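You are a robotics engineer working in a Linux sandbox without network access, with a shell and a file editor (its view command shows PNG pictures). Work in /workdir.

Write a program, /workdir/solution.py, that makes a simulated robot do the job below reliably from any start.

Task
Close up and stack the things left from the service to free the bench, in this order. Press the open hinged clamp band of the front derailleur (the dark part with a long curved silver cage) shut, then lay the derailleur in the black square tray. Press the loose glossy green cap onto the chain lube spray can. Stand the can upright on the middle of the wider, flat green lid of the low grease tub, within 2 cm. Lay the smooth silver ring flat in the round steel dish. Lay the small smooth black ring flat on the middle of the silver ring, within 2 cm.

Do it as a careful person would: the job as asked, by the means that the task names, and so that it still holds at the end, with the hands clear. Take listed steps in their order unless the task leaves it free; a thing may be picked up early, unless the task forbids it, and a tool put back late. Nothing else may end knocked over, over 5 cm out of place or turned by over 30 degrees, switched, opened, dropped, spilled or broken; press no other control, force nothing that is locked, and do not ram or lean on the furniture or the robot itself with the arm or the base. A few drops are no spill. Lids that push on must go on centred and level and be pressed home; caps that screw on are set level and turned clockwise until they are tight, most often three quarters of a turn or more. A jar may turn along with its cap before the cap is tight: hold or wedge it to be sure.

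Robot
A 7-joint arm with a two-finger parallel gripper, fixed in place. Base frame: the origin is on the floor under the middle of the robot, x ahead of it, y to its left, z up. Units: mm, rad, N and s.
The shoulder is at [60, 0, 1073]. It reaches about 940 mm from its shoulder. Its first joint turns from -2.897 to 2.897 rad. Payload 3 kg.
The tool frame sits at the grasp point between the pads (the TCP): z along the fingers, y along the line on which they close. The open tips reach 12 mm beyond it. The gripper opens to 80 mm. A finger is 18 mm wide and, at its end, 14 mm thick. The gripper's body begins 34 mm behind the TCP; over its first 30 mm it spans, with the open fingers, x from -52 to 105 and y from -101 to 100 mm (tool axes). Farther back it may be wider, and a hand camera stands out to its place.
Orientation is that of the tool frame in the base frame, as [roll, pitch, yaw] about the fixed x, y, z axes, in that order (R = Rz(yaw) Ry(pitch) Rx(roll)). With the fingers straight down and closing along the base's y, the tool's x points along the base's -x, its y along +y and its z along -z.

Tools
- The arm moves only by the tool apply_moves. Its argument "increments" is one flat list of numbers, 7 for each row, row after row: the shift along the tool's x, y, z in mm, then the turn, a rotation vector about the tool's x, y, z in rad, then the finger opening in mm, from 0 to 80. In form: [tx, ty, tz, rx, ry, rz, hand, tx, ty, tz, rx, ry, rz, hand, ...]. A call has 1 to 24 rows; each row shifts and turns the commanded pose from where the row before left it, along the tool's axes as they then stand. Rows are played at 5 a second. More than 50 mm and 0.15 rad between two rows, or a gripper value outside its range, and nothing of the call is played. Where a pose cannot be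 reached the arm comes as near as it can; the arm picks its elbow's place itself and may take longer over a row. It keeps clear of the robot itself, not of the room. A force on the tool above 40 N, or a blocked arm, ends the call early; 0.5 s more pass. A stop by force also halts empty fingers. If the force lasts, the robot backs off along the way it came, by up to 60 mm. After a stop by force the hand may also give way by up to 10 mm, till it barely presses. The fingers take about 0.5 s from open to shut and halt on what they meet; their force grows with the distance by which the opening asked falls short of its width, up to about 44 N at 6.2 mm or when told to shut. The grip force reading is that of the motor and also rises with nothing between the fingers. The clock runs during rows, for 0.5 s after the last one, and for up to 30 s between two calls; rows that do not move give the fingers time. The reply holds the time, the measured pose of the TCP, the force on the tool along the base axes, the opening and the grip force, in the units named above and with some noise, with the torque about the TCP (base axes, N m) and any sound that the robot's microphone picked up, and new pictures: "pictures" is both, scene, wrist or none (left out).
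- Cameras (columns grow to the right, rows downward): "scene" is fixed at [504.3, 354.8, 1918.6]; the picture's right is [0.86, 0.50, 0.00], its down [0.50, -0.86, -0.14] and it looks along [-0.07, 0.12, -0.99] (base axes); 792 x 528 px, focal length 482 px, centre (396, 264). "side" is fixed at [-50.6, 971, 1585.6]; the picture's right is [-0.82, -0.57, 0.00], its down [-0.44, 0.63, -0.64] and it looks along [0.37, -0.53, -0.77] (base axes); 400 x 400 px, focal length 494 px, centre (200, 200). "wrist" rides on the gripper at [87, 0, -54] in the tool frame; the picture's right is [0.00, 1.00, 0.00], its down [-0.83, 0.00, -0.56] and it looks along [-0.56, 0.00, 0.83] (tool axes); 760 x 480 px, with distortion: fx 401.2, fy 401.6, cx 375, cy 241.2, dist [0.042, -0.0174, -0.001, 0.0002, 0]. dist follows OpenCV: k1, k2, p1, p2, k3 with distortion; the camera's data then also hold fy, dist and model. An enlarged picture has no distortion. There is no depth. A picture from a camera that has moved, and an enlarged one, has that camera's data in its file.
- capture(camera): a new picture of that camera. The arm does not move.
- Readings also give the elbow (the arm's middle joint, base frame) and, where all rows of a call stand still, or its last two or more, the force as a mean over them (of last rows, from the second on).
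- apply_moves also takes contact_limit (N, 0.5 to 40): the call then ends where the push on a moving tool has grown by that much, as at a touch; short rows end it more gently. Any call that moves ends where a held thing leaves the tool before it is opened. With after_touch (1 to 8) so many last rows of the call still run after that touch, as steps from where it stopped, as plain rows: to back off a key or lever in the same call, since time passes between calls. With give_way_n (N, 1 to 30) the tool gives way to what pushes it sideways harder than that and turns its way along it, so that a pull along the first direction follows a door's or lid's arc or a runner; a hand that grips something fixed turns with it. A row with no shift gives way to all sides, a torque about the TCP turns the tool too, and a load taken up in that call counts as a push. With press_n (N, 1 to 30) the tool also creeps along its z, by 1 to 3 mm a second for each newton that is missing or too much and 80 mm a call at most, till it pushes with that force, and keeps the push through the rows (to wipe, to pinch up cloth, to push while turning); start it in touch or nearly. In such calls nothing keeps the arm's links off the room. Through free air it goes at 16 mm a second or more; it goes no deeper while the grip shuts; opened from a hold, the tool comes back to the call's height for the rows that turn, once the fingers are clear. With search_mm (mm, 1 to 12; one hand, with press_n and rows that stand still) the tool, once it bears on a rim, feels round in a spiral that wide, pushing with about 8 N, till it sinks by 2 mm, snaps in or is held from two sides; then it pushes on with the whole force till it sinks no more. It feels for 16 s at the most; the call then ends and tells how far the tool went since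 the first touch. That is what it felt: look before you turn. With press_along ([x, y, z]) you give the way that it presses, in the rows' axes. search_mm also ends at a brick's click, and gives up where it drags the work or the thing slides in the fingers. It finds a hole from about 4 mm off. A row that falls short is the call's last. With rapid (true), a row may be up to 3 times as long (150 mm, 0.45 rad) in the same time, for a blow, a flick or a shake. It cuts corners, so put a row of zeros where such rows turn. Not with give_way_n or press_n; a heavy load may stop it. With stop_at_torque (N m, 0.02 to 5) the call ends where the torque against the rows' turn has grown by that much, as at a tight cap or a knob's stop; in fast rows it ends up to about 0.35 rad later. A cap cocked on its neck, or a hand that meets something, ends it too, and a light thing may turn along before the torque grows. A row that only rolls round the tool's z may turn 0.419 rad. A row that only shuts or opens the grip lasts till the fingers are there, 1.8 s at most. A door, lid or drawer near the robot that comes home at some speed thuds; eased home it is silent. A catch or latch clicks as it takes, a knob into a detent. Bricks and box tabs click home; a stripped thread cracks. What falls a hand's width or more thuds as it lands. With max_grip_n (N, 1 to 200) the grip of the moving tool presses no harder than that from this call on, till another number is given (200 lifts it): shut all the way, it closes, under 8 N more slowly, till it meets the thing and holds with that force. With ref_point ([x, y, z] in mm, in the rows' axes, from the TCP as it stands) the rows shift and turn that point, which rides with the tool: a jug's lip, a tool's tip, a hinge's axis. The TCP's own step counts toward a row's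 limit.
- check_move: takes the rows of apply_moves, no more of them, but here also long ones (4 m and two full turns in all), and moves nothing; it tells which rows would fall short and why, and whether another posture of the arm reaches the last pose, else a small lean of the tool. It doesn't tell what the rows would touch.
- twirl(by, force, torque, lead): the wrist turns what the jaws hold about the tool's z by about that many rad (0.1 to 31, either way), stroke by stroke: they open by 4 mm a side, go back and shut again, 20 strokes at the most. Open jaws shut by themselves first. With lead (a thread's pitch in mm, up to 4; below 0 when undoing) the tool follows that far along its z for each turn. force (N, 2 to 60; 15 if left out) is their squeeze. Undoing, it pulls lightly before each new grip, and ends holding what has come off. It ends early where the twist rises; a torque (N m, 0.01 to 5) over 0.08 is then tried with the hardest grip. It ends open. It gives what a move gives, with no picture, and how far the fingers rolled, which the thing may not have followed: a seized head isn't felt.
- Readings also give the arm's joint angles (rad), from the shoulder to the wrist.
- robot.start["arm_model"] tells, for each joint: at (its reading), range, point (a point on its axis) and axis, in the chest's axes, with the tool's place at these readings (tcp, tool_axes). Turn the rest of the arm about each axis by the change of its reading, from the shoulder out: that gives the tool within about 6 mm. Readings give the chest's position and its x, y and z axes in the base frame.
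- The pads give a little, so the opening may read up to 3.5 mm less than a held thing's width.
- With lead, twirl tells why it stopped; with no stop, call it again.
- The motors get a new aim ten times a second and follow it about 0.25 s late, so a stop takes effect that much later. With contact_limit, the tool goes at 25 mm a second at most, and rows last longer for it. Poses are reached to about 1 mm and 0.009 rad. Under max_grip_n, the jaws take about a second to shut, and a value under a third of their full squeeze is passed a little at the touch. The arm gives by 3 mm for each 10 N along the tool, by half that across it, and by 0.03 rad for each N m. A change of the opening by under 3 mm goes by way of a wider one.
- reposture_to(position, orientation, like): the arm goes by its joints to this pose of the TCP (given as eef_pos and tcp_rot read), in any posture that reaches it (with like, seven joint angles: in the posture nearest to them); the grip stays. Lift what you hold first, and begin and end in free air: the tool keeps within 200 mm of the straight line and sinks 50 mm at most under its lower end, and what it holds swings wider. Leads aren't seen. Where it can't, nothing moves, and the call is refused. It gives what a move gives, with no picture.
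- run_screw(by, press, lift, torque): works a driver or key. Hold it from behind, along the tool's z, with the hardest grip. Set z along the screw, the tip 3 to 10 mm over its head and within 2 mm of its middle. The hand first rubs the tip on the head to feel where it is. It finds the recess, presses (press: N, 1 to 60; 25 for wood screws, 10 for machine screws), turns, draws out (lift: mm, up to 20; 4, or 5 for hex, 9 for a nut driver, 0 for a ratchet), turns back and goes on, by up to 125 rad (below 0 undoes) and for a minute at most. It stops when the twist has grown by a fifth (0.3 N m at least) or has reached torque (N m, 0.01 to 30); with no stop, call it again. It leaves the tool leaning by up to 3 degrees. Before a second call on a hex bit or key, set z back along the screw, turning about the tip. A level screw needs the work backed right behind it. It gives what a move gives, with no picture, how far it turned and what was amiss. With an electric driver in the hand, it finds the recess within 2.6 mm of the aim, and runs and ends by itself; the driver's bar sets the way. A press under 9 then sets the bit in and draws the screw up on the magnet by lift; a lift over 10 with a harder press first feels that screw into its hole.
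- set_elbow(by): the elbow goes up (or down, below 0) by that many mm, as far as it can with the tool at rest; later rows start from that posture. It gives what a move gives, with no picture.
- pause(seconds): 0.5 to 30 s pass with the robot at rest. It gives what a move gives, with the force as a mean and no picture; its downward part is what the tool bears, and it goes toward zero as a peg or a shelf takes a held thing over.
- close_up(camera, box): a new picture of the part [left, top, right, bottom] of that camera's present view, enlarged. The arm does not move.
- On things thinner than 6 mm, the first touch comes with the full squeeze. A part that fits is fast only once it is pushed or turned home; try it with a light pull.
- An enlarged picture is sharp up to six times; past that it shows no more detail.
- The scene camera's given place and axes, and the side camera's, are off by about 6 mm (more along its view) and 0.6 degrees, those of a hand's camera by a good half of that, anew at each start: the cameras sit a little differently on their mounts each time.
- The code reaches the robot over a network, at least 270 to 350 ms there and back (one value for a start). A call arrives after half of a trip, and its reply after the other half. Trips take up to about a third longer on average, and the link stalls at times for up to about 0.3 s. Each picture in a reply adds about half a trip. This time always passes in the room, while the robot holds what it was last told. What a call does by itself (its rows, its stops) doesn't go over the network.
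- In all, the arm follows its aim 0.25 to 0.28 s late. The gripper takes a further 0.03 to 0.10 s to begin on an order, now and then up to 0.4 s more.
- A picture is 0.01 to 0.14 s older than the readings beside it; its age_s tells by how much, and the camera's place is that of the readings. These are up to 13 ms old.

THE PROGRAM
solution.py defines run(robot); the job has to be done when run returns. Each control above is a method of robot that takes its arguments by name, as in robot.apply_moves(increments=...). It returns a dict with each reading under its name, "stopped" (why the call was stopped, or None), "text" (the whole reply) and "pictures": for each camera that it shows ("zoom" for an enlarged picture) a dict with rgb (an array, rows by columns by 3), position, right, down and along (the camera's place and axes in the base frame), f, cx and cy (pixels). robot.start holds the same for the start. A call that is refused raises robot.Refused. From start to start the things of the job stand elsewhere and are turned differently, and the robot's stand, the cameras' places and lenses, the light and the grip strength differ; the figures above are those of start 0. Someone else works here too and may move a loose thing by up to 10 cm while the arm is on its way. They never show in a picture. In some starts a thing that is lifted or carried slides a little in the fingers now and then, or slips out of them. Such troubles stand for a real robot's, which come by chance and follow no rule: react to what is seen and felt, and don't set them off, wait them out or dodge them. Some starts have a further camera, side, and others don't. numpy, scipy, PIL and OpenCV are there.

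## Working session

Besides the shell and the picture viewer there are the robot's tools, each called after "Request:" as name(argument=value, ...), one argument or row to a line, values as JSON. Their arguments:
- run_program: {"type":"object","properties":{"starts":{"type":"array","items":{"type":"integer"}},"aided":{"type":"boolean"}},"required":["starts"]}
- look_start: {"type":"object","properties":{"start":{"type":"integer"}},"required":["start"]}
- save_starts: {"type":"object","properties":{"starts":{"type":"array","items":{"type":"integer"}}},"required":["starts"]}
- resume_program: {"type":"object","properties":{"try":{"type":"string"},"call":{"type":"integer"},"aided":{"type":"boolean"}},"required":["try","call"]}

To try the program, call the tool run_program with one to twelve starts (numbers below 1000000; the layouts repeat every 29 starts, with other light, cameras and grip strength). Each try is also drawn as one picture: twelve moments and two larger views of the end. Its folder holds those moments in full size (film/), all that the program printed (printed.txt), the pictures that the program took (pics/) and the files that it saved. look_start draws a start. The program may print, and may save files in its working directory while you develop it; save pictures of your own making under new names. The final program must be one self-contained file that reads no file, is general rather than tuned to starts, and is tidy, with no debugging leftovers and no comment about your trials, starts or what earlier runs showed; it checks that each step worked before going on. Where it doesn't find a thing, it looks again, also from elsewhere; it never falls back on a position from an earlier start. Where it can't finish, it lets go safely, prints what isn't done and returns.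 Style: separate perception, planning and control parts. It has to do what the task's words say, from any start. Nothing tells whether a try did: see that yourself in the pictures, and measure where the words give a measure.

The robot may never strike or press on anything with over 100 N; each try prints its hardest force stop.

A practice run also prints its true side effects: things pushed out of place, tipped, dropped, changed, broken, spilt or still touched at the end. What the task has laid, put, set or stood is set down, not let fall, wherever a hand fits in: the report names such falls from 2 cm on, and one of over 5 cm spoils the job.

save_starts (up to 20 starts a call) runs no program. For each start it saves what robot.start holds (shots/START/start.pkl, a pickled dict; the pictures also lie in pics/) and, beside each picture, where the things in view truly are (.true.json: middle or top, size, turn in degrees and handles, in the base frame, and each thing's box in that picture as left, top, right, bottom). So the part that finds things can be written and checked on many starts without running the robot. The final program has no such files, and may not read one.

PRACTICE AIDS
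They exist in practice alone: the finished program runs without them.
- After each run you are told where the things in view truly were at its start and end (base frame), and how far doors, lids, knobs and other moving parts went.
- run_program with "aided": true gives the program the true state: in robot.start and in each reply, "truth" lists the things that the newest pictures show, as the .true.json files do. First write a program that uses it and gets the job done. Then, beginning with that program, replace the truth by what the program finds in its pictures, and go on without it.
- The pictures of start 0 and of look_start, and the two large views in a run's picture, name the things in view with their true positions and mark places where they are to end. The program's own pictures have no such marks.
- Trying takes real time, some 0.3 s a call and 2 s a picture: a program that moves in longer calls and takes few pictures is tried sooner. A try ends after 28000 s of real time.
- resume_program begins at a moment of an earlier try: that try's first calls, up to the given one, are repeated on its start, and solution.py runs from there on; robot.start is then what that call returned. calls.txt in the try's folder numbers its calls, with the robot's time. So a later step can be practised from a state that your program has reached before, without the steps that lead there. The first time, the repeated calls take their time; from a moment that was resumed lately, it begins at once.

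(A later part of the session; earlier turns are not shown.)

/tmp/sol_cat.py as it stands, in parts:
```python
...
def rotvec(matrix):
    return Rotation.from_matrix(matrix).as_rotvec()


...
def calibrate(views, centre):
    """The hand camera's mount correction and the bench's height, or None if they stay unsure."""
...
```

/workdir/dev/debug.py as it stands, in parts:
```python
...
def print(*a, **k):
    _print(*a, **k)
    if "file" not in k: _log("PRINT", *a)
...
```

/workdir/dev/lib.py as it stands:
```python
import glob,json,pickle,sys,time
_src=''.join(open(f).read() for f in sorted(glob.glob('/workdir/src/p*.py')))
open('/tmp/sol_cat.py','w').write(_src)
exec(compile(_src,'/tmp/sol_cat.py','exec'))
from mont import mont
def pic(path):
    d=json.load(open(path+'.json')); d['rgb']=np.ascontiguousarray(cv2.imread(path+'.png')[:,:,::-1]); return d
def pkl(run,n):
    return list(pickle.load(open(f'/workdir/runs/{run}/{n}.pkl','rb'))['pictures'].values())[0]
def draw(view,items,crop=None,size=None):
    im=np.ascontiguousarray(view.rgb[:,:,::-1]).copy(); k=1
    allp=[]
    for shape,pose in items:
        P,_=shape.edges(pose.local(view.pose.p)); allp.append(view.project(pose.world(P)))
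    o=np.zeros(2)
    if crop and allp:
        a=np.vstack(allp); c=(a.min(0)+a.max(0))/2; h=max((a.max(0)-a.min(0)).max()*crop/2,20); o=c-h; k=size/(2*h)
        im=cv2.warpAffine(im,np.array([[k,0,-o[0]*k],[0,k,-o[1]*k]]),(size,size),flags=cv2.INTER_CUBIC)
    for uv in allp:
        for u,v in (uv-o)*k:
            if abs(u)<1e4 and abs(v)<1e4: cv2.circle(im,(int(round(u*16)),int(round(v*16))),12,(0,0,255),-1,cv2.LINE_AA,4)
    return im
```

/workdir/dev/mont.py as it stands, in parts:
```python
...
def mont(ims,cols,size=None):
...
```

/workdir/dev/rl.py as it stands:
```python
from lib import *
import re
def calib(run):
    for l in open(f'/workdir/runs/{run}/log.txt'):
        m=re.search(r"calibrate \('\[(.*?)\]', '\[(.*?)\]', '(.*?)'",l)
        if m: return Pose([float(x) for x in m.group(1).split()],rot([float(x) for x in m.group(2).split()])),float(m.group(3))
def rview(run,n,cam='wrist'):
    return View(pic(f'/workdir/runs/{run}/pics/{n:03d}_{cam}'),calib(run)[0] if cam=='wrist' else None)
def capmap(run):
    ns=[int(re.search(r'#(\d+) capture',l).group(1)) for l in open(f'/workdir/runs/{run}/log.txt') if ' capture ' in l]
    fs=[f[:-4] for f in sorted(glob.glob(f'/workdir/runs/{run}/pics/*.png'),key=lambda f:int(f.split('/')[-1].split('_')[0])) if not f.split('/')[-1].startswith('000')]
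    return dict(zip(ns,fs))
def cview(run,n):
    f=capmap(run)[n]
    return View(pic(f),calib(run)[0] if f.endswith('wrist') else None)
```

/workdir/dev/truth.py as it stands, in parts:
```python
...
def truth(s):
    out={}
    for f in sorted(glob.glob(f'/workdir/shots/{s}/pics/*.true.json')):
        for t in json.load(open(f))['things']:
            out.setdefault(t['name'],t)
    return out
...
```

View /workdir/view/m1.png

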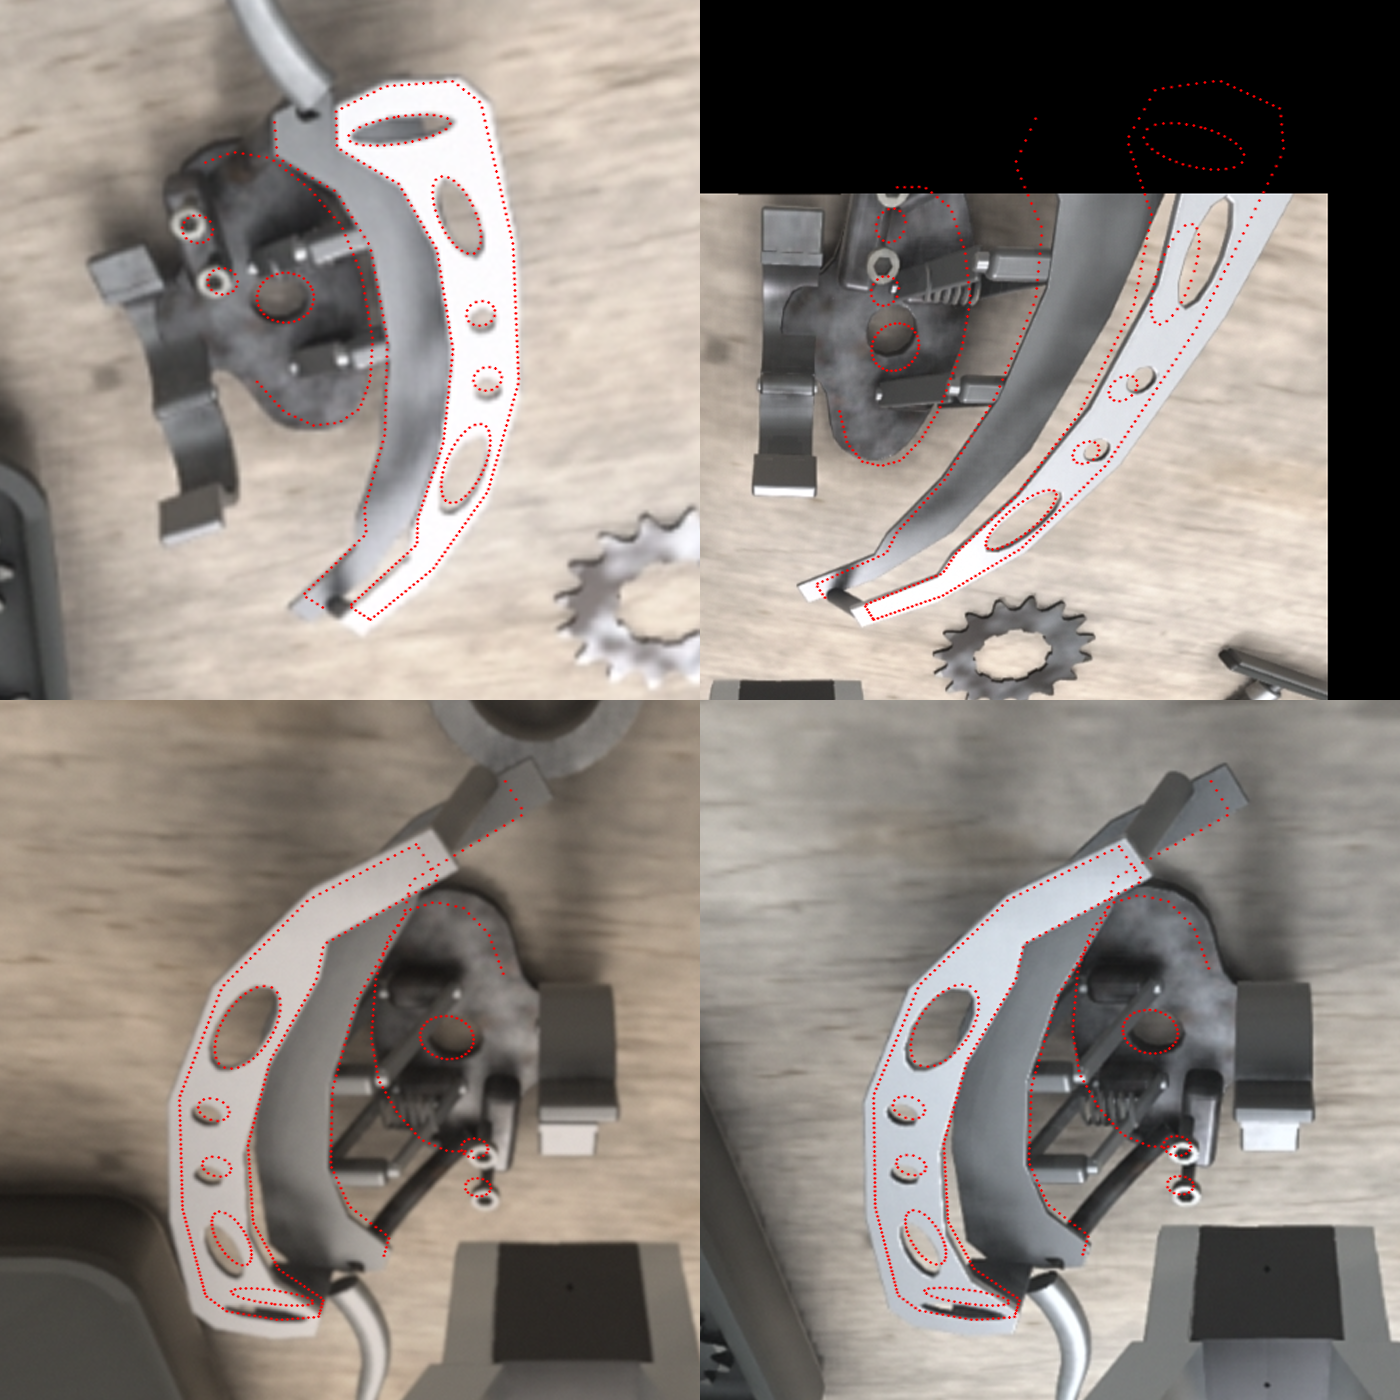

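```bash
cd /workdir/dev && cat truth.py && python - <<'E'
from truth import *
import collections
S=collections.defaultdict(list)
for s in range(29):
    T=truth(s)
    for n,t in (T.items() if isinstance(T,dict) else [(t['name'],t) for t in T]):
        S[n].append((s,t.get('size')))
for n,v in S.items():
    print(n, len(v), collections.Counter(str(x) for _,x in v).most_common(30))
E
```

```text
import json,glob,pickle,numpy as np
def truth(s):
    out={}
    for f in sorted(glob.glob(f'/workdir/shots/{s}/pics/*.true.json')):
        for t in json.load(open(f))['things']:
            out.setdefault(t['name'],t)
    return out
def start(s): return pickle.load(open(f'/workdir/shots/{s}/start.pkl','rb'))
derailleur clamp band 29 [('None', 29)]
front derailleur 29 [('[71.0, 106.0, 37.0]', 29)]
gear tray 29 [('[146.0, 176.0]', 29)]
chain lube can 29 [('[66.0, 66.0, 162.0]', 29)]
grease tub lid 29 [('[86.0, 86.0, 14.0]', 29)]
headset cup 29 [('[45.0, 45.0, 12.0]', 29)]
parts dish 29 [('[94.0, 94.0]', 29)]
headset spacer 29 [('[35.0, 35.0, 10.0]', 29)]
steel parts dish 17 [('[150.0, 146.0, 42.0]', 17)]
lid 15 [('[66.0, 66.0, 46.0]', 15)]
derailleur cage 13 [('None', 13)]
derailleur cable arm 14 [('None', 14)]
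16-tooth sprocket 1 [('[69.0, 69.0, 2.0]', 1)]
worn brake pad 1 [('[66.0, 34.0, 10.0]', 1)]
grease tub 6 [('[78.0, 78.0, 45.0]', 6)]
left pedal 1 [('[90.0, 68.0, 25.0]', 1)]
left pedal spindle 1 [('None', 1)]
jockey wheel 2 [('[48.0, 48.0, 7.0]', 2)]
```

```bash
cd /workdir && cat > dev/t11.py <<'E'
from rl import *
for run,c in [('011_start5',(609,381,760)),('011_start6',(510,227,760)),('011_start1',(415,-494,760)),('011_start3',(708,-31,760))]:
    cm=capmap(run); ns=[n for n in cm if cm[n].endswith('wrist')]
    for sel in ns[:4],ns[:5],ns[:6],ns[:8]:
        vs=[cview(run,n) for n in sel]
        for v in vs:
            v.usable[380:]=0
        r=calibrate(vs,np.array(c,float))
        print(run,sel,r and (r[0].p.round(1),rotvec(r[0].R).round(4),round(r[1],2)))
E
cd dev && time python t11.py
```

```text
011_start5 [4, 7, 11, 14] (array([  1.1,   2.8, -15.8]), array([-0.0049, -0.0027, -0.0029]), np.float64(759.69))
011_start5 [4, 7, 11, 14, 17] (array([ 1. ,  2. , -3.3]), array([-0.0036, -0.0029, -0.0012]), np.float64(759.53))
011_start5 [4, 7, 11, 14, 17, 21] (array([ 1.1,  1.9, -3. ]), array([-0.0037, -0.0029, -0.0011]), np.float64(759.46))
011_start5 [4, 7, 11, 14, 17, 21, 24, 28] (array([ 1.2,  1.9, -3.2]), array([-0.0036, -0.0032, -0.0006]), np.float64(759.46))
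011_start6 [4, 7, 11, 14] (array([-3. ,  3.6, -7.9]), array([ 0.004 , -0.0013,  0.0014]), np.float64(759.78))
011_start6 [4, 7, 11, 14, 17] (array([-3.1,  2.5,  4.8]), array([ 0.0047, -0.0007,  0.001 ]), np.float64(759.82))
011_start6 [4, 7, 11, 14, 17, 21] (array([-3.3,  2.4,  4.8]), array([ 0.0045,  0.    , -0.0013]), np.float64(759.79))
011_start6 [4, 7, 11, 14, 17, 21, 24, 28] (array([-3.4,  2.5,  4.1]), array([ 0.0047,  0.0005, -0.003 ]), np.float64(759.76))
011_start1 [4, 7, 11, 14] (array([  0. ,   1. , -10.5]), array([0.0028, 0.0012, 0.0015]), np.float64(758.31))
011_start1 [4, 7, 11, 14, 17] (array([ 0. ,  0.2, -1.5]), array([0.0031, 0.001 , 0.0029]), np.float64(758.28))
011_start1 [4, 7, 11, 14, 17, 27] (array([-0.5,  0.2, -2.4]), array([ 0.0028,  0.0029, -0.0012]), np.float64(758.61))
011_start1 [4, 7, 11, 14, 17, 27, 30, 40] (array([-0.7,  0.3, -2.6]), array([ 0.0031,  0.0036, -0.0031]), np.float64(758.7))
011_start3 [4, 8, 12, 15] (array([-2.5, -3.2,  0.3]), array([ 0.0028,  0.005 , -0.0012]), np.float64(759.52))
011_start3 [4, 8, 12, 15, 18] (array([-2.3, -2.7, -5.8]), array([0.0025, 0.004 , 0.0013]), np.float64(759.57))
011_start3 [4, 8, 12, 15, 18, 28] (array([-2.3, -2.6, -6. ]), array([0.0026, 0.0039, 0.0015]), np.float64(759.74))
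011_start3 [4, 8, 12, 15, 18, 28, 31, 34] (array([-2.5, -2.6, -6. ]), array([0.0025, 0.0041, 0.0031]), np.float64(759.83))
real	0m44.449s
user	1m0.542s
sys	0m0.454s
```

```bash
cd /workdir && grep -v "gear tray" runs/011_start3/log.txt | awk '/#85 /,/#108 /' | cut -c1-190; echo; grep -v "gear tray" runs/011_start4/log.txt | awk '/#72 /,/#94 /' | cut -c1-190
cat > dev/t12.py <<'E'
from rl import *
ims=[cv2.imread(capmap(r)[n]+'.png') for r,n in [('011_start3',88),('011_start3',96),('011_start4',81),('011_start4',84)]]
cv2.imwrite('/workdir/view/m1.png',mont(ims,2))
E
cd dev && python t12.py
```

```text
  280 #85 apply 10  t242 [558.8 442.0 1025.2] F [0.4 -0.4 1.0] op 79.9 q [1.0 0.4 -0.2 1.6 -0.4 1.1 -1.4] 
  281 #86 apply  5  t244 [561.3 441.6 945.4] F [0.5 -0.8 0.1] op 79.9 q [1.0 0.5 -0.2 1.7 -0.4 1.0 -1.3] 
  283 #87 apply 22 7.0 t249 [560.2 443.5 845.9] F [-0.4 0.3 0.2] op 79.9 q [1.0 0.7 -0.2 1.7 -0.4 0.8 -1.2] 
  284 #88 capture wrist
  288    seen green cap [560.8 441.1 759.5] yaw 0 tilt 0 match 0.64 share 1.00 err [0.8 1.1]
  289 #89 apply  8 7.0 t254 [560.6 440.9 814.7] F [0.5 0.5 -1.0] op 79.9 q [1.0 0.7 -0.2 1.7 -0.4 0.8 -1.2] 
  290 #90 apply 10 6.0 t257 [559.9 440.9 785.9] F [0.3 0.0 -0.5] op 79.9 q [1.0 0.8 -0.2 1.7 -0.4 0.7 -1.2] 
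  291 #91 apply  3  t258 [559.9 440.9 785.8] F [-0.6 0.4 0.4] op 65.5 q [1.0 0.8 -0.2 1.7 -0.4 0.7 -1.2] 
  292 #92 apply  6  t260 [560.0 441.0 800.6] F [0.3 0.2 0.4] op 65.5 q [1.0 0.8 -0.2 1.7 -0.4 0.7 -1.2] 
  292       truth lid [561.0, 440.0, 798.0] -90.0 tilt 0 was [560.0, 440.0, 783.0]
  292    plan 0.18 [836.40 0.93 916.10 -0.16 -0.39 -2.74]
  295 #93 apply 11  t264 [560.5 441.0 965.2] F [0.3 -0.9 0.3] op 65.5 q [1.0 0.5 -0.2 1.7 -0.4 1.0 -1.3] 
  295       truth lid [561.0, 440.0, 962.0] -90.0 tilt 0 was [561.0, 440.0, 798.0]
  297 #94 apply 15  t268 [515.9 642.2 963.6] F [0.3 0.6 0.4] op 65.5 q [0.8 0.7 0.2 1.5 -0.5 0.7 -2.4] 
  297       truth lid [517.0, 643.0, 961.0] -15.0 tilt 1 was [561.0, 440.0, 962.0]
  298 #95 apply  1  t269 [515.8 642.2 963.7] F [0.3 0.3 -0.6] op 65.5 q [0.8 0.7 0.2 1.4 -0.5 0.7 -2.4] 
  299 #96 capture wrist
  299    held green cap shift [-7.4 -0.0 11.6] turn 0.050 match 0.62 -> 0.73
  300    seen spray can [560.8 669.5 759.5] yaw 0 tilt 0 match 0.61 share 0.95 err [-0.2 2.5]
  300    plan 0.49 [839.26 0.93 929.57 -0.15 -0.34 -2.74]
  302 #97 apply  2  t272 [522.7 647.7 978.2] F [0.2 0.3 0.0] op 65.5 q [0.8 0.7 0.2 1.4 -0.4 0.8 -2.5] 
  302       truth lid [523.0, 648.0, 975.0] -15.0 tilt 3 was [517.0, 643.0, 961.0]
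  303 #98 capture wrist
  304    held green cap shift [0.0 0.0 0.0] turn 0.000 match 0.77 -> 0.77
  304    seen spray can [561.0 668.4 759.5] yaw 0 tilt 0 match 0.68 share 0.94 err [0.0 1.4]
  306 #99 apply  1  t274 [523.2 647.6 987.4] F [0.5 -0.3 -1.0] op 65.5 q [0.9 0.7 0.2 1.3 -0.4 0.8 -2.5] 
  306       truth lid [524.0, 648.0, 984.0] -15.0 tilt 3 was [523.0, 648.0, 975.0]
  307 #100 apply  3  t276 [564.1 671.2 988.3] F [-0.6 -1.2 0.5] op 65.5 q [0.9 0.9 0.2 1.0 -0.4 0.9 -2.6] 
  307       truth lid [565.0, 671.0, 985.0] -15.0 tilt 3 was [524.0, 648.0, 984.0]
  308 #101 apply  1  t277 [564.1 670.0 978.2] F [0.0 -0.1 0.3] op 65.5 q [0.9 0.9 0.2 1.0 -0.4 0.9 -2.5] 
  308       truth lid [565.0, 670.0, 975.0] -16.0 tilt 3 was [565.0, 671.0, 985.0]
  309 #102 apply  2 7.0 t278 [564.2 669.9 971.6] F [0.1 0.4 -0.2] op 65.5 q [0.8 0.9 0.2 1.0 -0.4 0.9 -2.5] 
  309       truth lid [565.0, 670.0, 969.0] -15.0 tilt 2 was [565.0, 670.0, 975.0]
  310 #103 pause  0  t281 [564.0 669.9 971.6] F [0.0 0.3 0.0] op 65.5 q [0.8 0.9 0.2 1.0 -0.4 0.9 -2.5] 
  312 #104 apply  7 7.0 t283 [564.0 670.0 941.5] F [0.1 0.7 0.1] op 65.5 q [0.8 0.9 0.2 1.1 -0.4 0.8 -2.5] 
  312       truth lid [565.0, 670.0, 939.0] -15.0 tilt 3 was [565.0, 670.0, 969.0]
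  314 #105 apply 16 4.0 t287 [564.1 670.3 918.0] F [-0.9 -1.8 1.4] op 65.5 q [0.9 1.0 0.2 1.1 -0.4 0.8 -2.5] 
  314       truth lid [565.0, 671.0, 915.0] -16.0 tilt 3 was [565.0, 670.0, 939.0]
  315 #106 apply  1 4.0 t288 [564.8 669.7 917.6] F [-0.6 -1.6 1.6] op 65.5 q [0.8 1.0 0.2 1.1 -0.4 0.8 -2.5] 
  315 PRINT press the cap onto the can: the green cap did not come to rest where it should
  317 #107 pause  0  t291 [564.7 669.9 917.2] F [0.1 -1.4 0.5] op 65.5 q [0.8 1.0 0.2 1.1 -0.4 0.8 -2.5] 
  317    plan 0.09 [668.45 0.72 799.27 -0.31 -0.21 -2.17]
  319 #108 apply  5  t293 [564.4 669.9 987.0] F [0.2 -0.2 0.2] op 65.5 q [0.8 0.9 0.2 1.0 -0.4 0.9 -2.6] 

  247 #72 apply 22 7.0 t211 [84.1 636.7 847.6] F [-0.6 -0.2 0.3] op 79.7 q [1.9 0.6 -0.3 1.8 -0.5 0.8 -1.1] 
  248 #73 capture wrist
  251    seen green cap [83.2 637.4 759.7] yaw 0 tilt 0 match 0.95 share 1.00 err [-1.8 1.4]
  252 #74 apply  7 7.0 t215 [83.7 637.0 817.3] F [0.6 0.0 -0.6] op 79.7 q [1.9 0.7 -0.3 1.8 -0.5 0.8 -1.1] 
  253 #75 apply 10 6.0 t218 [82.9 637.7 789.8] F [-0.2 0.8 -0.8] op 79.7 q [1.9 0.8 -0.3 1.8 -0.5 0.8 -1.1] 
  254 #76 apply  3  t220 [83.0 637.3 789.6] F [0.7 -0.3 0.9] op 65.3 q [1.9 0.8 -0.3 1.8 -0.5 0.7 -1.1] 
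  255 #77 apply  6  t222 [82.7 635.6 804.1] F [0.3 0.1 0.0] op 65.3 q [1.9 0.7 -0.3 1.8 -0.5 0.8 -1.1] 
  255       truth lid [85.0, 636.0, 797.0] -45.0 tilt 0 was [85.0, 637.0, 783.0]
  256    plan 0.18 [849.42 1.63 919.90 -0.17 -0.51 -2.82]
  258 #78 apply 11  t225 [80.7 637.5 968.2] F [-0.5 0.3 -1.1] op 65.3 q [1.9 0.4 -0.3 1.8 -0.5 1.0 -1.2] 
  258       truth lid [83.0, 637.0, 962.0] -45.0 tilt 0 was [85.0, 636.0, 797.0]
  261 #79 apply 15  t229 [-4.1 782.7 968.1] F [0.1 0.7 0.7] op 65.3 q [1.6 0.6 0.0 1.6 -0.5 0.5 -2.4] 
  261       truth lid [-3.0, 785.0, 961.0] 30.0 tilt 0 was [83.0, 637.0, 962.0]
  262 #80 apply  1  t231 [-5.5 784.5 967.5] F [-0.1 0.1 -0.6] op 65.3 q [1.6 0.6 0.0 1.6 -0.5 0.5 -2.4] 
  263 #81 capture wrist
  264    held green cap shift [7.2 -0.0 -21.5] turn 0.221 match 0.75 -> 0.92
  266    seen spray can [11.0 848.8 759.7] yaw 0 tilt 0 match 0.92 share 1.00 err [-0.0 1.8]
  266    plan 0.05 [852.46 1.63 898.54 -0.41 -0.63 -2.56]
  268 #82 apply  4  t234 [-33.1 773.8 967.5] F [-0.2 0.0 0.4] op 65.3 q [2.0 0.7 -0.3 1.6 -0.8 0.4 -1.8] 
  268       truth lid [-31.0, 777.0, 961.0] 14.0 tilt 12 was [-5.0, 787.0, 961.0]
  269 #83 apply  2  t235 [-33.5 772.6 946.5] F [-0.1 -0.3 0.6] op 65.3 q [2.0 0.7 -0.3 1.6 -0.8 0.4 -1.7] 
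  269       truth lid [-32.0, 776.0, 941.0] 14.0 tilt 12 was [-31.0, 777.0, 961.0]
  270 #84 capture wrist
  271    held green cap shift [1.9 -0.0 2.1] turn 0.061 match 0.76 -> 0.87
  274    seen spray can [10.7 848.2 759.7] yaw 0 tilt 0 match 0.92 share 1.00 err [-0.3 1.2]
  275 #85 apply  2  t238 [-32.5 773.9 977.2] F [0.2 -0.2 -0.2] op 65.3 q [2.0 0.6 -0.3 1.6 -0.8 0.4 -1.8] 
  275       truth lid [-31.0, 777.0, 971.0] 14.0 tilt 12 was [-31.0, 776.0, 941.0]
  277 #86 apply  6  t241 [12.3 846.9 976.7] F [-0.7 0.6 1.6] op 65.3 q [1.8 0.9 -0.2 1.2 -0.5 0.5 -2.1] 
  277       truth lid [14.0, 850.0, 970.0] 15.0 tilt 9 was [-31.0, 777.0, 971.0]
  278 #87 apply  2  t242 [10.2 850.0 946.4] F [0.8 -0.7 -0.9] op 65.3 q [1.8 0.9 -0.2 1.2 -0.6 0.5 -2.1] 
  278       truth lid [12.0, 853.0, 940.0] 15.0 tilt 9 was [14.0, 850.0, 970.0]
  279 #88 apply  2 7.0 t243 [10.5 849.2 941.1] F [0.8 -0.1 -0.2] op 65.3 q [1.8 0.9 -0.2 1.2 -0.6 0.5 -2.1] 
  279       truth lid [12.0, 852.0, 935.0] 14.0 tilt 9 was [12.0, 853.0, 940.0]
  280 #89 pause  0  t246 [10.5 849.2 941.0] F [0.5 0.6 -0.2] op 65.3 q [1.8 0.9 -0.2 1.2 -0.6 0.5 -2.1] 
  282 #90 apply  7 7.0 t248 [10.1 847.8 923.2] F [-0.4 -1.6 1.2] op 65.3 q [1.8 0.9 -0.2 1.2 -0.6 0.5 -2.0] touch
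  282       truth chain lube can [13.0, 852.0, 841.0] 26.0 tilt 0 was [11.0, 847.0, 841.0]
  282       truth lid [12.0, 851.0, 917.0] 14.0 tilt 8 was [12.0, 852.0, 935.0]
  283 #91 apply  3 7.0 t250 [10.1 847.7 922.9] F [-0.4 -0.4 2.8] op 65.3 q [1.8 0.9 -0.2 1.2 -0.6 0.5 -2.0] touch
  283 PRINT press the cap onto the can: the hand met something on its way
  284 #92 pause  0  t253 [9.3 847.2 922.9] F [0.4 -0.1 0.3] op 65.3 q [1.8 0.9 -0.2 1.2 -0.6 0.5 -2.0] 
  285    plan 0.19 [637.80 1.53 768.44 -0.70 -0.03 -1.61]
  287 #93 apply  4  t255 [12.0 846.7 973.0] F [0.4 -0.8 0.4] op 65.3 q [1.8 0.9 -0.1 1.2 -0.6 0.6 -2.1] 
  287       truth lid [14.0, 849.0, 967.0] 14.0 tilt 8 was [11.0, 850.0, 917.0]
  289 #94 apply 15  t259 [81.9 638.2 972.4] F [0.8 -0.2 0.5] op 65.3 q [2.0 0.5 -0.4 1.8 -0.6 1.1 -1.1] 
```

View /workdir/view/m1.png

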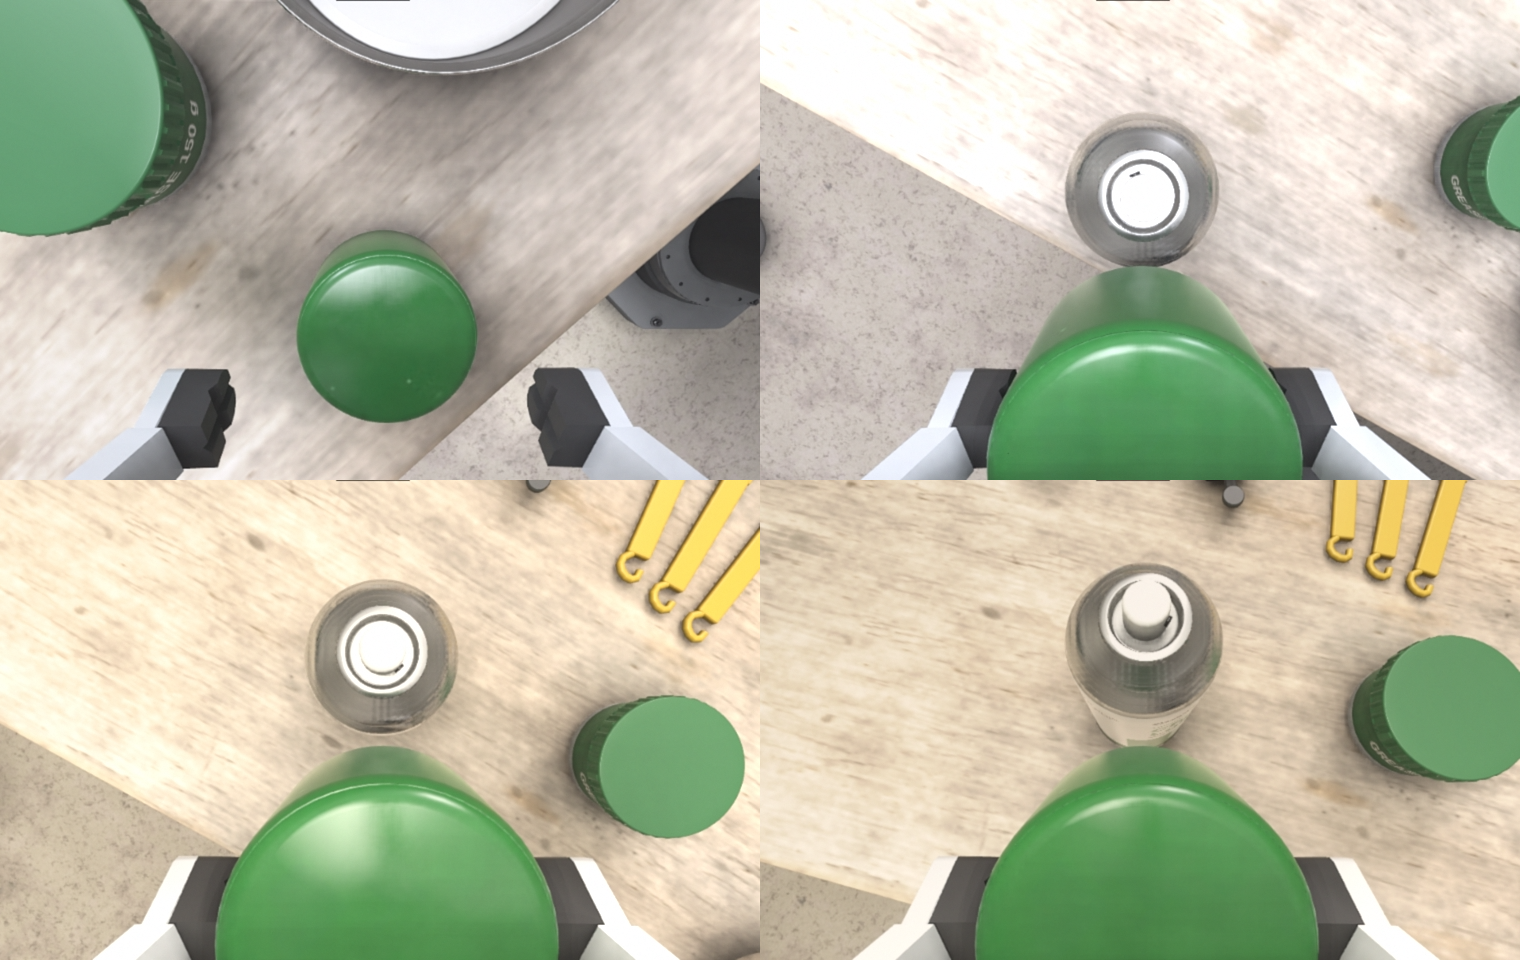

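```bash
cd /workdir && grep -v "gear tray" runs/011_start3/log.txt | awk '/#228 /,/#241 /' | cut -c1-230; echo;  grep -v "gear tray" runs/011_start3/log.txt | awk '/#37 /,/#78 /' | cut -c1-170
```

```text
  546 #228 apply  3  t564 [564.0 672.0 986.4] F [0.0 0.6 -0.1] op 65.3 q [0.7 0.9 0.5 1.0 -0.5 0.9 -2.8] 
  546       truth lid [564.0, 672.0, 983.0] 93.0 tilt 3 was [532.0, 640.0, 984.0]
  547 #229 apply  1  t565 [563.5 671.5 977.1] F [0.0 0.3 0.4] op 65.3 q [0.7 0.9 0.5 1.0 -0.5 0.9 -2.8] 
  547       truth lid [564.0, 671.0, 974.0] 93.0 tilt 3 was [564.0, 672.0, 983.0]
  548 #230 apply  2 7.0 t566 [563.5 671.6 970.7] F [0.9 -0.2 0.0] op 65.3 q [0.7 1.0 0.5 1.0 -0.5 0.9 -2.8] 
  548       truth lid [564.0, 672.0, 967.0] 93.0 tilt 3 was [564.0, 671.0, 974.0]
  550 #231 pause  0  t569 [563.5 671.5 970.9] F [-0.2 -0.7 -0.7] op 65.3 q [0.7 1.0 0.5 1.0 -0.5 0.9 -2.8] 
  551 #232 apply  7 7.0 t572 [564.0 671.6 941.3] F [0.2 0.3 -0.5] op 65.3 q [0.7 1.0 0.4 1.1 -0.5 0.8 -2.8] 
  551       truth lid [564.0, 671.0, 938.0] 93.0 tilt 3 was [564.0, 671.0, 968.0]
  555 #233 apply 17 4.0 t576 [564.0 671.1 918.0] F [0.3 -0.1 0.7] op 65.3 q [0.7 1.0 0.4 1.1 -0.6 0.8 -2.7] 
  555       truth lid [564.0, 671.0, 914.0] 93.0 tilt 3 was [564.0, 671.0, 938.0]
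  556 #234 apply  1 4.0 t577 [563.7 671.6 918.1] F [0.4 -2.1 1.3] op 65.3 q [0.7 1.0 0.4 1.1 -0.6 0.8 -2.8] 
  556 PRINT press the cap onto the can: the green cap did not come to rest where it should
  558 #235 pause  0  t580 [563.7 671.5 917.9] F [0.4 -1.2 1.8] op 65.3 q [0.7 1.0 0.4 1.1 -0.6 0.8 -2.8] 
  558    plan 0.12 [679.77 0.70 798.79 -0.29 -0.21 -2.18]
  559 #236 apply  5  t582 [564.1 671.7 987.1] F [0.0 -0.3 0.3] op 65.3 q [0.7 0.9 0.5 1.0 -0.5 0.9 -2.8] 
  559       truth lid [564.0, 672.0, 984.0] 93.0 tilt 3 was [564.0, 671.0, 914.0]
  562 #237 apply 16  t586 [580.3 435.8 988.4] F [-0.5 0.1 0.8] op 0.2 q [0.6 0.4 0.2 1.8 -0.5 0.8 -1.8] STOP stopped in row 16: the held thing left the tool; the commanded pose is now the measured one heard: thud, thud, thud
  565 #238 apply 24 5.0 t592 [581.3 435.1 917.3] F [0.2 0.4 0.1] op 0.2 q [0.6 0.5 0.2 1.8 -0.6 0.7 -1.7] 
  567 #239 apply 24 5.0 t598 [583.2 435.1 845.8] F [0.0 -0.5 -0.1] op 0.2 q [0.6 0.6 0.1 1.8 -0.7 0.6 -1.6] 
  569 #240 apply 19 5.0 t602 [583.3 434.4 788.9] F [0.6 0.5 0.0] op 0.2 q [0.6 0.8 0.1 1.8 -0.8 0.5 -1.6] 
  570 #241 apply  3  t604 [583.4 434.1 789.3] F [-0.8 0.3 0.4] op 79.9 q [0.6 0.8 0.1 1.8 -0.8 0.5 -1.6] 

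  130 #37 capture wrist
  134    seen derailleur [711.8 -32.6 759.5] yaw 163 tilt 0 match 0.65 share 0.94 err [4.8 -1.6]
  137 #38 apply 14 7.0 t117 [742.6 -27.3 812.2] F [0.1 0.4 -0.5] op 26.0 q [0.2 0.8 -0.3 1.6 0.3 0.8 -1.5] 
  138 #39 apply  1 7.0 t118 [741.3 -26.6 812.5] F [-1.8 -0.2 0.4] op 26.0 q [0.2 0.8 -0.3 1.7 0.3 0.8 -1.5] 
  138 #40 apply  1 7.0 t120 [741.7 -27.0 810.4] F [-0.7 -0.5 0.2] op 26.0 q [0.2 0.8 -0.3 1.7 0.3 0.7 -1.5] 
  140 #41 apply  9 6.0 t122 [742.2 -27.4 783.7] F [-0.3 -0.1 -0.4] op 26.0 q [0.2 0.8 -0.3 1.6 0.3 0.7 -1.5] 
  141 #42 apply  3  t124 [742.1 -27.4 783.8] F [-0.7 -0.2 -0.6] op 16.1 q [0.2 0.8 -0.3 1.6 0.3 0.7 -1.5] 
  141       truth front derailleur [712.0, -32.0, 778.0] 161.0 tilt 0 was [707.0, -31.0, 778.0]
  144 #43 apply  6  t126 [741.9 -27.7 799.0] F [0.0 0.6 -1.9] op 16.1 q [0.2 0.8 -0.3 1.6 0.3 0.7 -1.5] 
  144       truth front derailleur [712.0, -32.0, 793.0] 162.0 tilt 1 was [712.0, -32.0, 778.0]
  145    plan 1.37 [762.22 -0.39 787.30 -0.00 0.00 0.52]
  147 #44 apply  4  t129 [741.6 -27.6 846.6] F [1.6 1.3 -2.8] op 16.1 q [0.2 0.7 -0.3 1.7 0.3 0.8 -1.5] 
  147       truth front derailleur [711.0, -33.0, 841.0] 162.0 tilt 1 was [712.0, -32.0, 793.0]
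  152 #45 apply 24  t134 [767.1 -284.3 848.0] F [0.1 -0.7 -0.9] op 16.1 q [0.0 1.1 -0.6 1.2 0.6 1.1 0.2] 
  152       truth front derailleur [780.0, -256.0, 842.0] 38.0 tilt 1 was [711.0, -33.0, 841.0]
  152 #46 apply  1  t135 [767.1 -285.4 847.4] F [-0.1 1.3 -2.1] op 16.1 q [0.0 1.1 -0.6 1.2 0.6 1.1 0.3] 
  153 #47 apply  1  t136 [766.8 -286.4 847.1] F [0.6 -0.2 -2.0] op 16.1 q [0.0 1.1 -0.6 1.1 0.6 1.1 0.3] 
  155 #48 capture wrist
  155    held derailleur shift [-2.3 0.0 3.8] turn 0.012 match 0.30 -> 0.67
  155    NOT seen black tray
  156    plan 0.74 [762.20 -0.32 1024.52 0.00 -0.00 -2.55]
  159 #49 apply 12  t141 [766.9 -287.1 1025.1] F [-0.5 -0.5 -2.3] op 16.1 q [-0.0 0.9 -0.7 1.0 0.5 1.4 0.3] 
  159       truth front derailleur [780.0, -259.0, 1019.0] 37.0 tilt 1 was [780.0, -259.0, 842.0]
  163 #50 apply 24  t147 [779.7 -251.9 1026.3] F [0.8 -0.4 -1.8] op 16.1 q [-0.1 0.8 -0.4 1.0 0.3 1.4 -1.9] 
  163       truth front derailleur [751.0, -262.0, 1020.0] 172.0 tilt 1 was [780.0, -259.0, 1019.0]
  166 #51 apply 12  t150 [783.5 -239.5 1025.3] F [-0.5 0.0 -1.5] op 16.1 q [-0.2 0.8 -0.3 1.0 0.2 1.3 -2.6] 
  166       truth front derailleur [770.0, -267.0, 1019.0] -143.0 tilt 1 was [751.0, -262.0, 1020.0]
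  167 #52 apply  1  t151 [783.8 -240.1 1024.7] F [0.8 -0.3 -2.1] op 16.1 q [-0.2 0.8 -0.3 1.0 0.2 1.3 -2.6] 
  168 #53 capture wrist
  168    held derailleur shift [0.0 0.0 0.9] turn 0.001 match 0.55 -> 0.65
  169    seen black tray [789.8 -239.9 759.5] yaw 171 tilt 0 match 0.75 share 0.68 err [-1.2 0.1]
  170    plan 1.71 [762.98 -0.38 791.89 0.00 0.01 0.49]
  177 #54 apply 24  t159 [772.2 -271.5 1024.6] F [-0.4 0.6 -1.0] op 16.1 q [-0.0 0.9 -0.6 1.0 0.5 1.4 -0.4] 
  177       truth front derailleur [763.0, -242.0, 1017.0] 80.0 tilt 6 was [770.0, -268.0, 1019.0]
  182 #55 apply 11  t162 [769.2 -280.5 1024.4] F [-0.1 -0.2 -1.8] op 16.1 q [-0.0 0.9 -0.7 0.9 0.5 1.4 0.3] 
  182       truth front derailleur [781.0, -252.0, 1016.0] 40.0 tilt 6 was [763.0, -242.0, 1017.0]
  187 #56 apply 11  t165 [769.7 -280.4 851.4] F [0.3 0.2 -2.4] op 16.1 q [-0.0 1.1 -0.6 1.1 0.6 1.1 0.2] 
  187       truth front derailleur [782.0, -252.0, 839.0] 40.0 tilt 16 was [781.0, -252.0, 1016.0]
  189 #57 capture wrist
  189    held derailleur shift [-5.3 0.0 4.4] turn 0.138 match 0.31 -> 0.56
  191    NOT seen black tray
  191    plan 0.52 [760.18 -0.31 1024.52 -0.01 -0.01 -2.58]
  196 #58 apply 11  t170 [769.4 -278.9 1024.6] F [-0.2 0.5 -1.4] op 16.0 q [-0.0 0.9 -0.7 1.0 0.5 1.4 0.3] 
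  196       truth front derailleur [781.0, -251.0, 1013.0] 40.0 tilt 16 was [782.0, -252.0, 840.0]
  202 #59 apply 24  t176 [780.5 -244.7 1024.0] F [-0.6 -0.5 -2.3] op 16.0 q [-0.1 0.8 -0.4 1.0 0.3 1.3 -1.9] 
  202       truth front derailleur [752.0, -256.0, 1012.0] 175.0 tilt 17 was [781.0, -251.0, 1013.0]
  204 #60 apply 12  t179 [783.9 -232.9 1024.4] F [-0.3 0.1 -2.5] op 16.0 q [-0.2 0.8 -0.3 1.1 0.2 1.3 -2.7] 
  204       truth front derailleur [772.0, -261.0, 1012.0] -140.0 tilt 16 was [752.0, -256.0, 1012.0]
  205 #61 apply  1  t180 [784.6 -231.2 1024.4] F [-0.4 -0.6 -1.9] op 16.0 q [-0.2 0.8 -0.3 1.1 0.2 1.3 -2.7] 
  206 #62 capture wrist
  207    held derailleur shift [-0.5 -0.0 1.5] turn 0.145 match 0.50 -> 0.77
  210    seen black tray [789.7 -239.4 759.5] yaw 170 tilt 0 match 0.73 share 0.67 err [-1.3 0.6]
  214    plan 1.88 [761.39 -0.30 794.72 -0.11 -0.27 -2.75]
  219 #63 apply  4  t186 [757.8 -203.6 1024.7] F [0.4 -1.2 -1.8] op 16.0 q [0.0 0.5 -0.3 1.6 0.0 0.8 -2.7] 
  219       truth front derailleur [753.0, -235.0, 1017.0] -130.0 tilt 1 was [772.0, -259.0, 1013.0]
  224 #64 apply 11  t189 [757.3 -202.9 854.6] F [-0.7 -0.3 -2.5] op 16.1 q [-0.0 0.7 -0.3 1.7 0.1 0.5 -2.7] 
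  224       truth front derailleur [752.0, -234.0, 846.0] -130.0 tilt 1 was [753.0, -235.0, 1017.0]
  225 #65 capture wrist
  226    held derailleur shift [0.0 0.0 0.0] turn 0.000 match 0.74 -> 0.74
  226    seen black tray [787.8 -241.6 759.5] yaw 170 tilt 0 match 0.89 share 0.29 err [-3.2 -1.6]
  229 #66 apply  2  t191 [757.0 -202.4 874.5] F [0.1 -0.8 -1.3] op 16.1 q [-0.0 0.7 -0.3 1.7 0.1 0.5 -2.7] 
  229       truth front derailleur [752.0, -234.0, 866.0] -130.0 tilt 1 was [752.0, -234.0, 846.0]
  231 #67 apply  3  t193 [785.4 -229.4 874.3] F [0.0 -0.1 -1.5] op 16.1 q [-0.1 0.8 -0.3 1.5 0.1 0.6 -2.7] 
  231       truth front derailleur [780.0, -261.0, 866.0] -131.0 tilt 1 was [752.0, -234.0, 866.0]
  233 #68 apply  2  t194 [784.6 -229.6 855.5] F [0.8 -0.7 -1.0] op 16.1 q [-0.1 0.8 -0.2 1.5 0.1 0.6 -2.7] 
  233       truth front derailleur [779.0, -261.0, 847.0] -131.0 tilt 1 was [780.0, -261.0, 866.0]
  236 #69 apply 11 7.0 t197 [784.3 -229.9 806.7] F [-0.7 -0.7 -1.8] op 16.1 q [-0.1 0.9 -0.2 1.5 0.1 0.5 -2.8] 
  236       truth front derailleur [779.0, -261.0, 798.0] -131.0 tilt 1 was [779.0, -261.0, 847.0]
  241 #70 apply 16 4.0 t201 [785.2 -230.1 790.3] F [0.0 0.3 -0.3] op 16.1 q [-0.1 0.9 -0.2 1.5 0.1 0.5 -2.7] touch
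  241       truth front derailleur [780.0, -262.0, 782.0] -131.0 tilt 0 was [779.0, -261.0, 798.0]
  242 #71 apply  3  t202 [785.2 -230.1 790.3] F [-0.7 0.3 0.6] op 25.6 q [-0.1 0.9 -0.2 1.5 0.1 0.5 -2.7] 
  243 #72 apply  6  t205 [784.9 -230.2 819.6] F [-0.1 1.0 0.9] op 25.6 q [-0.1 0.9 -0.2 1.5 0.1 0.5 -2.7] 
  244 #73 apply  4  t206 [784.7 -231.0 910.0] F [-0.4 -0.8 0.4] op 25.6 q [-0.1 0.7 -0.2 1.5 0.1 0.6 -2.7] 
  245    plan 0.23 [739.22 -0.43 1024.52 0.00 0.00 -1.22]
  246 #74 apply  5  t208 [785.3 -230.7 1024.7] F [-0.7 -0.5 0.7] op 25.6 q [-0.1 0.6 -0.3 1.5 0.1 0.8 -2.7] 
  247 #75 apply 19  t213 [731.0 -311.2 1024.1] F [-0.4 -0.8 -0.9] op 25.6 q [-0.1 0.7 -0.5 1.2 0.3 1.3 -1.4] 
  248 #76 apply  1  t214 [731.0 -311.2 1024.1] F [-0.4 0.9 0.1] op 25.6 q [-0.1 0.7 -0.5 1.2 0.3 1.3 -1.4] 
  249 #77 capture wrist
  257    seen derailleur [782.0 -259.0 763.0] yaw -130 tilt 0 match 0.88 share 1.00 err [2.0 3.0]
  257    plan 0.53 [764.53 0.79 1024.52 0.22 -0.13 -1.04]
  261 #78 apply 24  t225 [722.9 372.0 1027.2] F [0.6 -0.4 0.8] op 25.6 q [0.6 0.7 -0.2 1.2 0.3 1.2 -1.2] 
```

```bash
cd /workdir/dev && python - <<'E'
from truth import *
for s in (0,5,6):
    T=truth(s)
    for n in T:
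        if 'derailleur' in n: print(s,T[n])
E
ls /workdir/runs/011_start3 /workdir/runs/011_start3/film | head -40; cat > t13.py <<'E'
from rl import *
ims=[cv2.imread(capmap(r)[n]+'.png') for r,n in [('011_start3',37),('011_start3',48),('011_start3',57),('011_start1',27),('011_start5',17),('011_start6',17)]]
cv2.imwrite('/workdir/view/m1.png',mont(ims,2))
E
python t13.py
```

```text
0 {'name': 'derailleur clamp band', 'centre': [569.0, 411.0, 798.0], 'handles': [[568.0, 410.0, 816.0]], 'moves': 'turns', 'axis': [-0.69, 0.72, 0.0], 'pivot': [560.0, 402.0, 777.0], 'now': 100.0, 'shut_open': [0.0, 100.0], 'box': [426, 318, 436, 327]}
0 {'name': 'front derailleur', 'centre': [525.0, 406.0, 778.0], 'size': [71.0, 106.0, 37.0], 'yaw': 134.0, 'tilt': 0, 'foot_top_z': [760.0, 797.0], 'box': [390, 303, 435, 331]}
5 {'name': 'derailleur clamp band', 'centre': [650.0, 389.0, 798.0], 'handles': [[649.0, 388.0, 816.0]], 'moves': 'turns', 'axis': [-0.82, 0.57, 0.0], 'pivot': [643.0, 379.0, 777.0], 'now': 100.0, 'shut_open': [0.0, 100.0], 'box': [387, 365, 395, 373]}
5 {'name': 'front derailleur', 'centre': [607.0, 376.0, 778.0], 'size': [71.0, 106.0, 37.0], 'yaw': 145.0, 'tilt': 0, 'foot_top_z': [760.0, 797.0], 'box': [373, 336, 403, 369]}
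5 {'name': 'derailleur cable arm', 'centre': [535.0, 327.0, 798.0], 'handles': [[520.0, 310.0, 798.0]], 'moves': 'turns', 'axis': [0.0, 0.0, 1.0], 'pivot': [549.0, 354.0, 798.0], 'now': -0.0, 'shut_open': [0.0, 25.0], 'box': [356, 321, 377, 336]}
5 {'name': 'derailleur cage', 'centre': [588.0, 407.0, 802.0], 'handles': [[567.0, 412.0, 812.0]], 'moves': 'slides', 'axis': [0.0, 0.0, 1.0], 'now': -0.0, 'shut_open': [0.0, 12.0], 'box': [376, 325, 413, 377]}
6 {'name': 'derailleur clamp band', 'centre': [466.0, 218.0, 798.0], 'handles': [[467.0, 219.0, 816.0]], 'moves': 'turns', 'axis': [0.76, -0.65, 0.0], 'pivot': [474.0, 228.0, 777.0], 'now': 100.0, 'shut_open': [0.0, 100.0], 'box': [453, 172, 463, 185]}
6 {'name': 'front derailleur', 'centre': [509.0, 227.0, 778.0], 'size': [71.0, 106.0, 37.0], 'yaw': -40.0, 'tilt': 0, 'foot_top_z': [760.0, 797.0], 'box': [437, 146, 470, 184]}
6 {'name': 'derailleur cage', 'centre': [526.0, 194.0, 802.0], 'handles': [[546.0, 188.0, 812.0]], 'moves': 'slides', 'axis': [0.0, 0.0, 1.0], 'now': -0.0, 'shut_open': [0.0, 12.0], 'box': [441, 133, 483, 189]}
6 {'name': 'derailleur cable arm', 'centre': [586.0, 269.0, 798.0], 'handles': [[603.0, 285.0, 798.0]], 'moves': 'turns', 'axis': [0.0, 0.0, 1.0], 'pivot': [569.0, 244.0, 798.0], 'now': -0.0, 'shut_open': [0.0, 25.0], 'box': [420, 130, 443, 146]}
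/workdir/runs/011_start3:
calls.txt
film
film.png
log.txt
pics
printed.txt
solution.py

/workdir/runs/011_start3/film:
00_0s.png
01_45s.png
02_89s.png
03_118s.png
04_159s.png
05_203s.png
06_287s.png
07_361s.png
08_449s.png
09_565s.png
10_754s.png
11_842s.png
```

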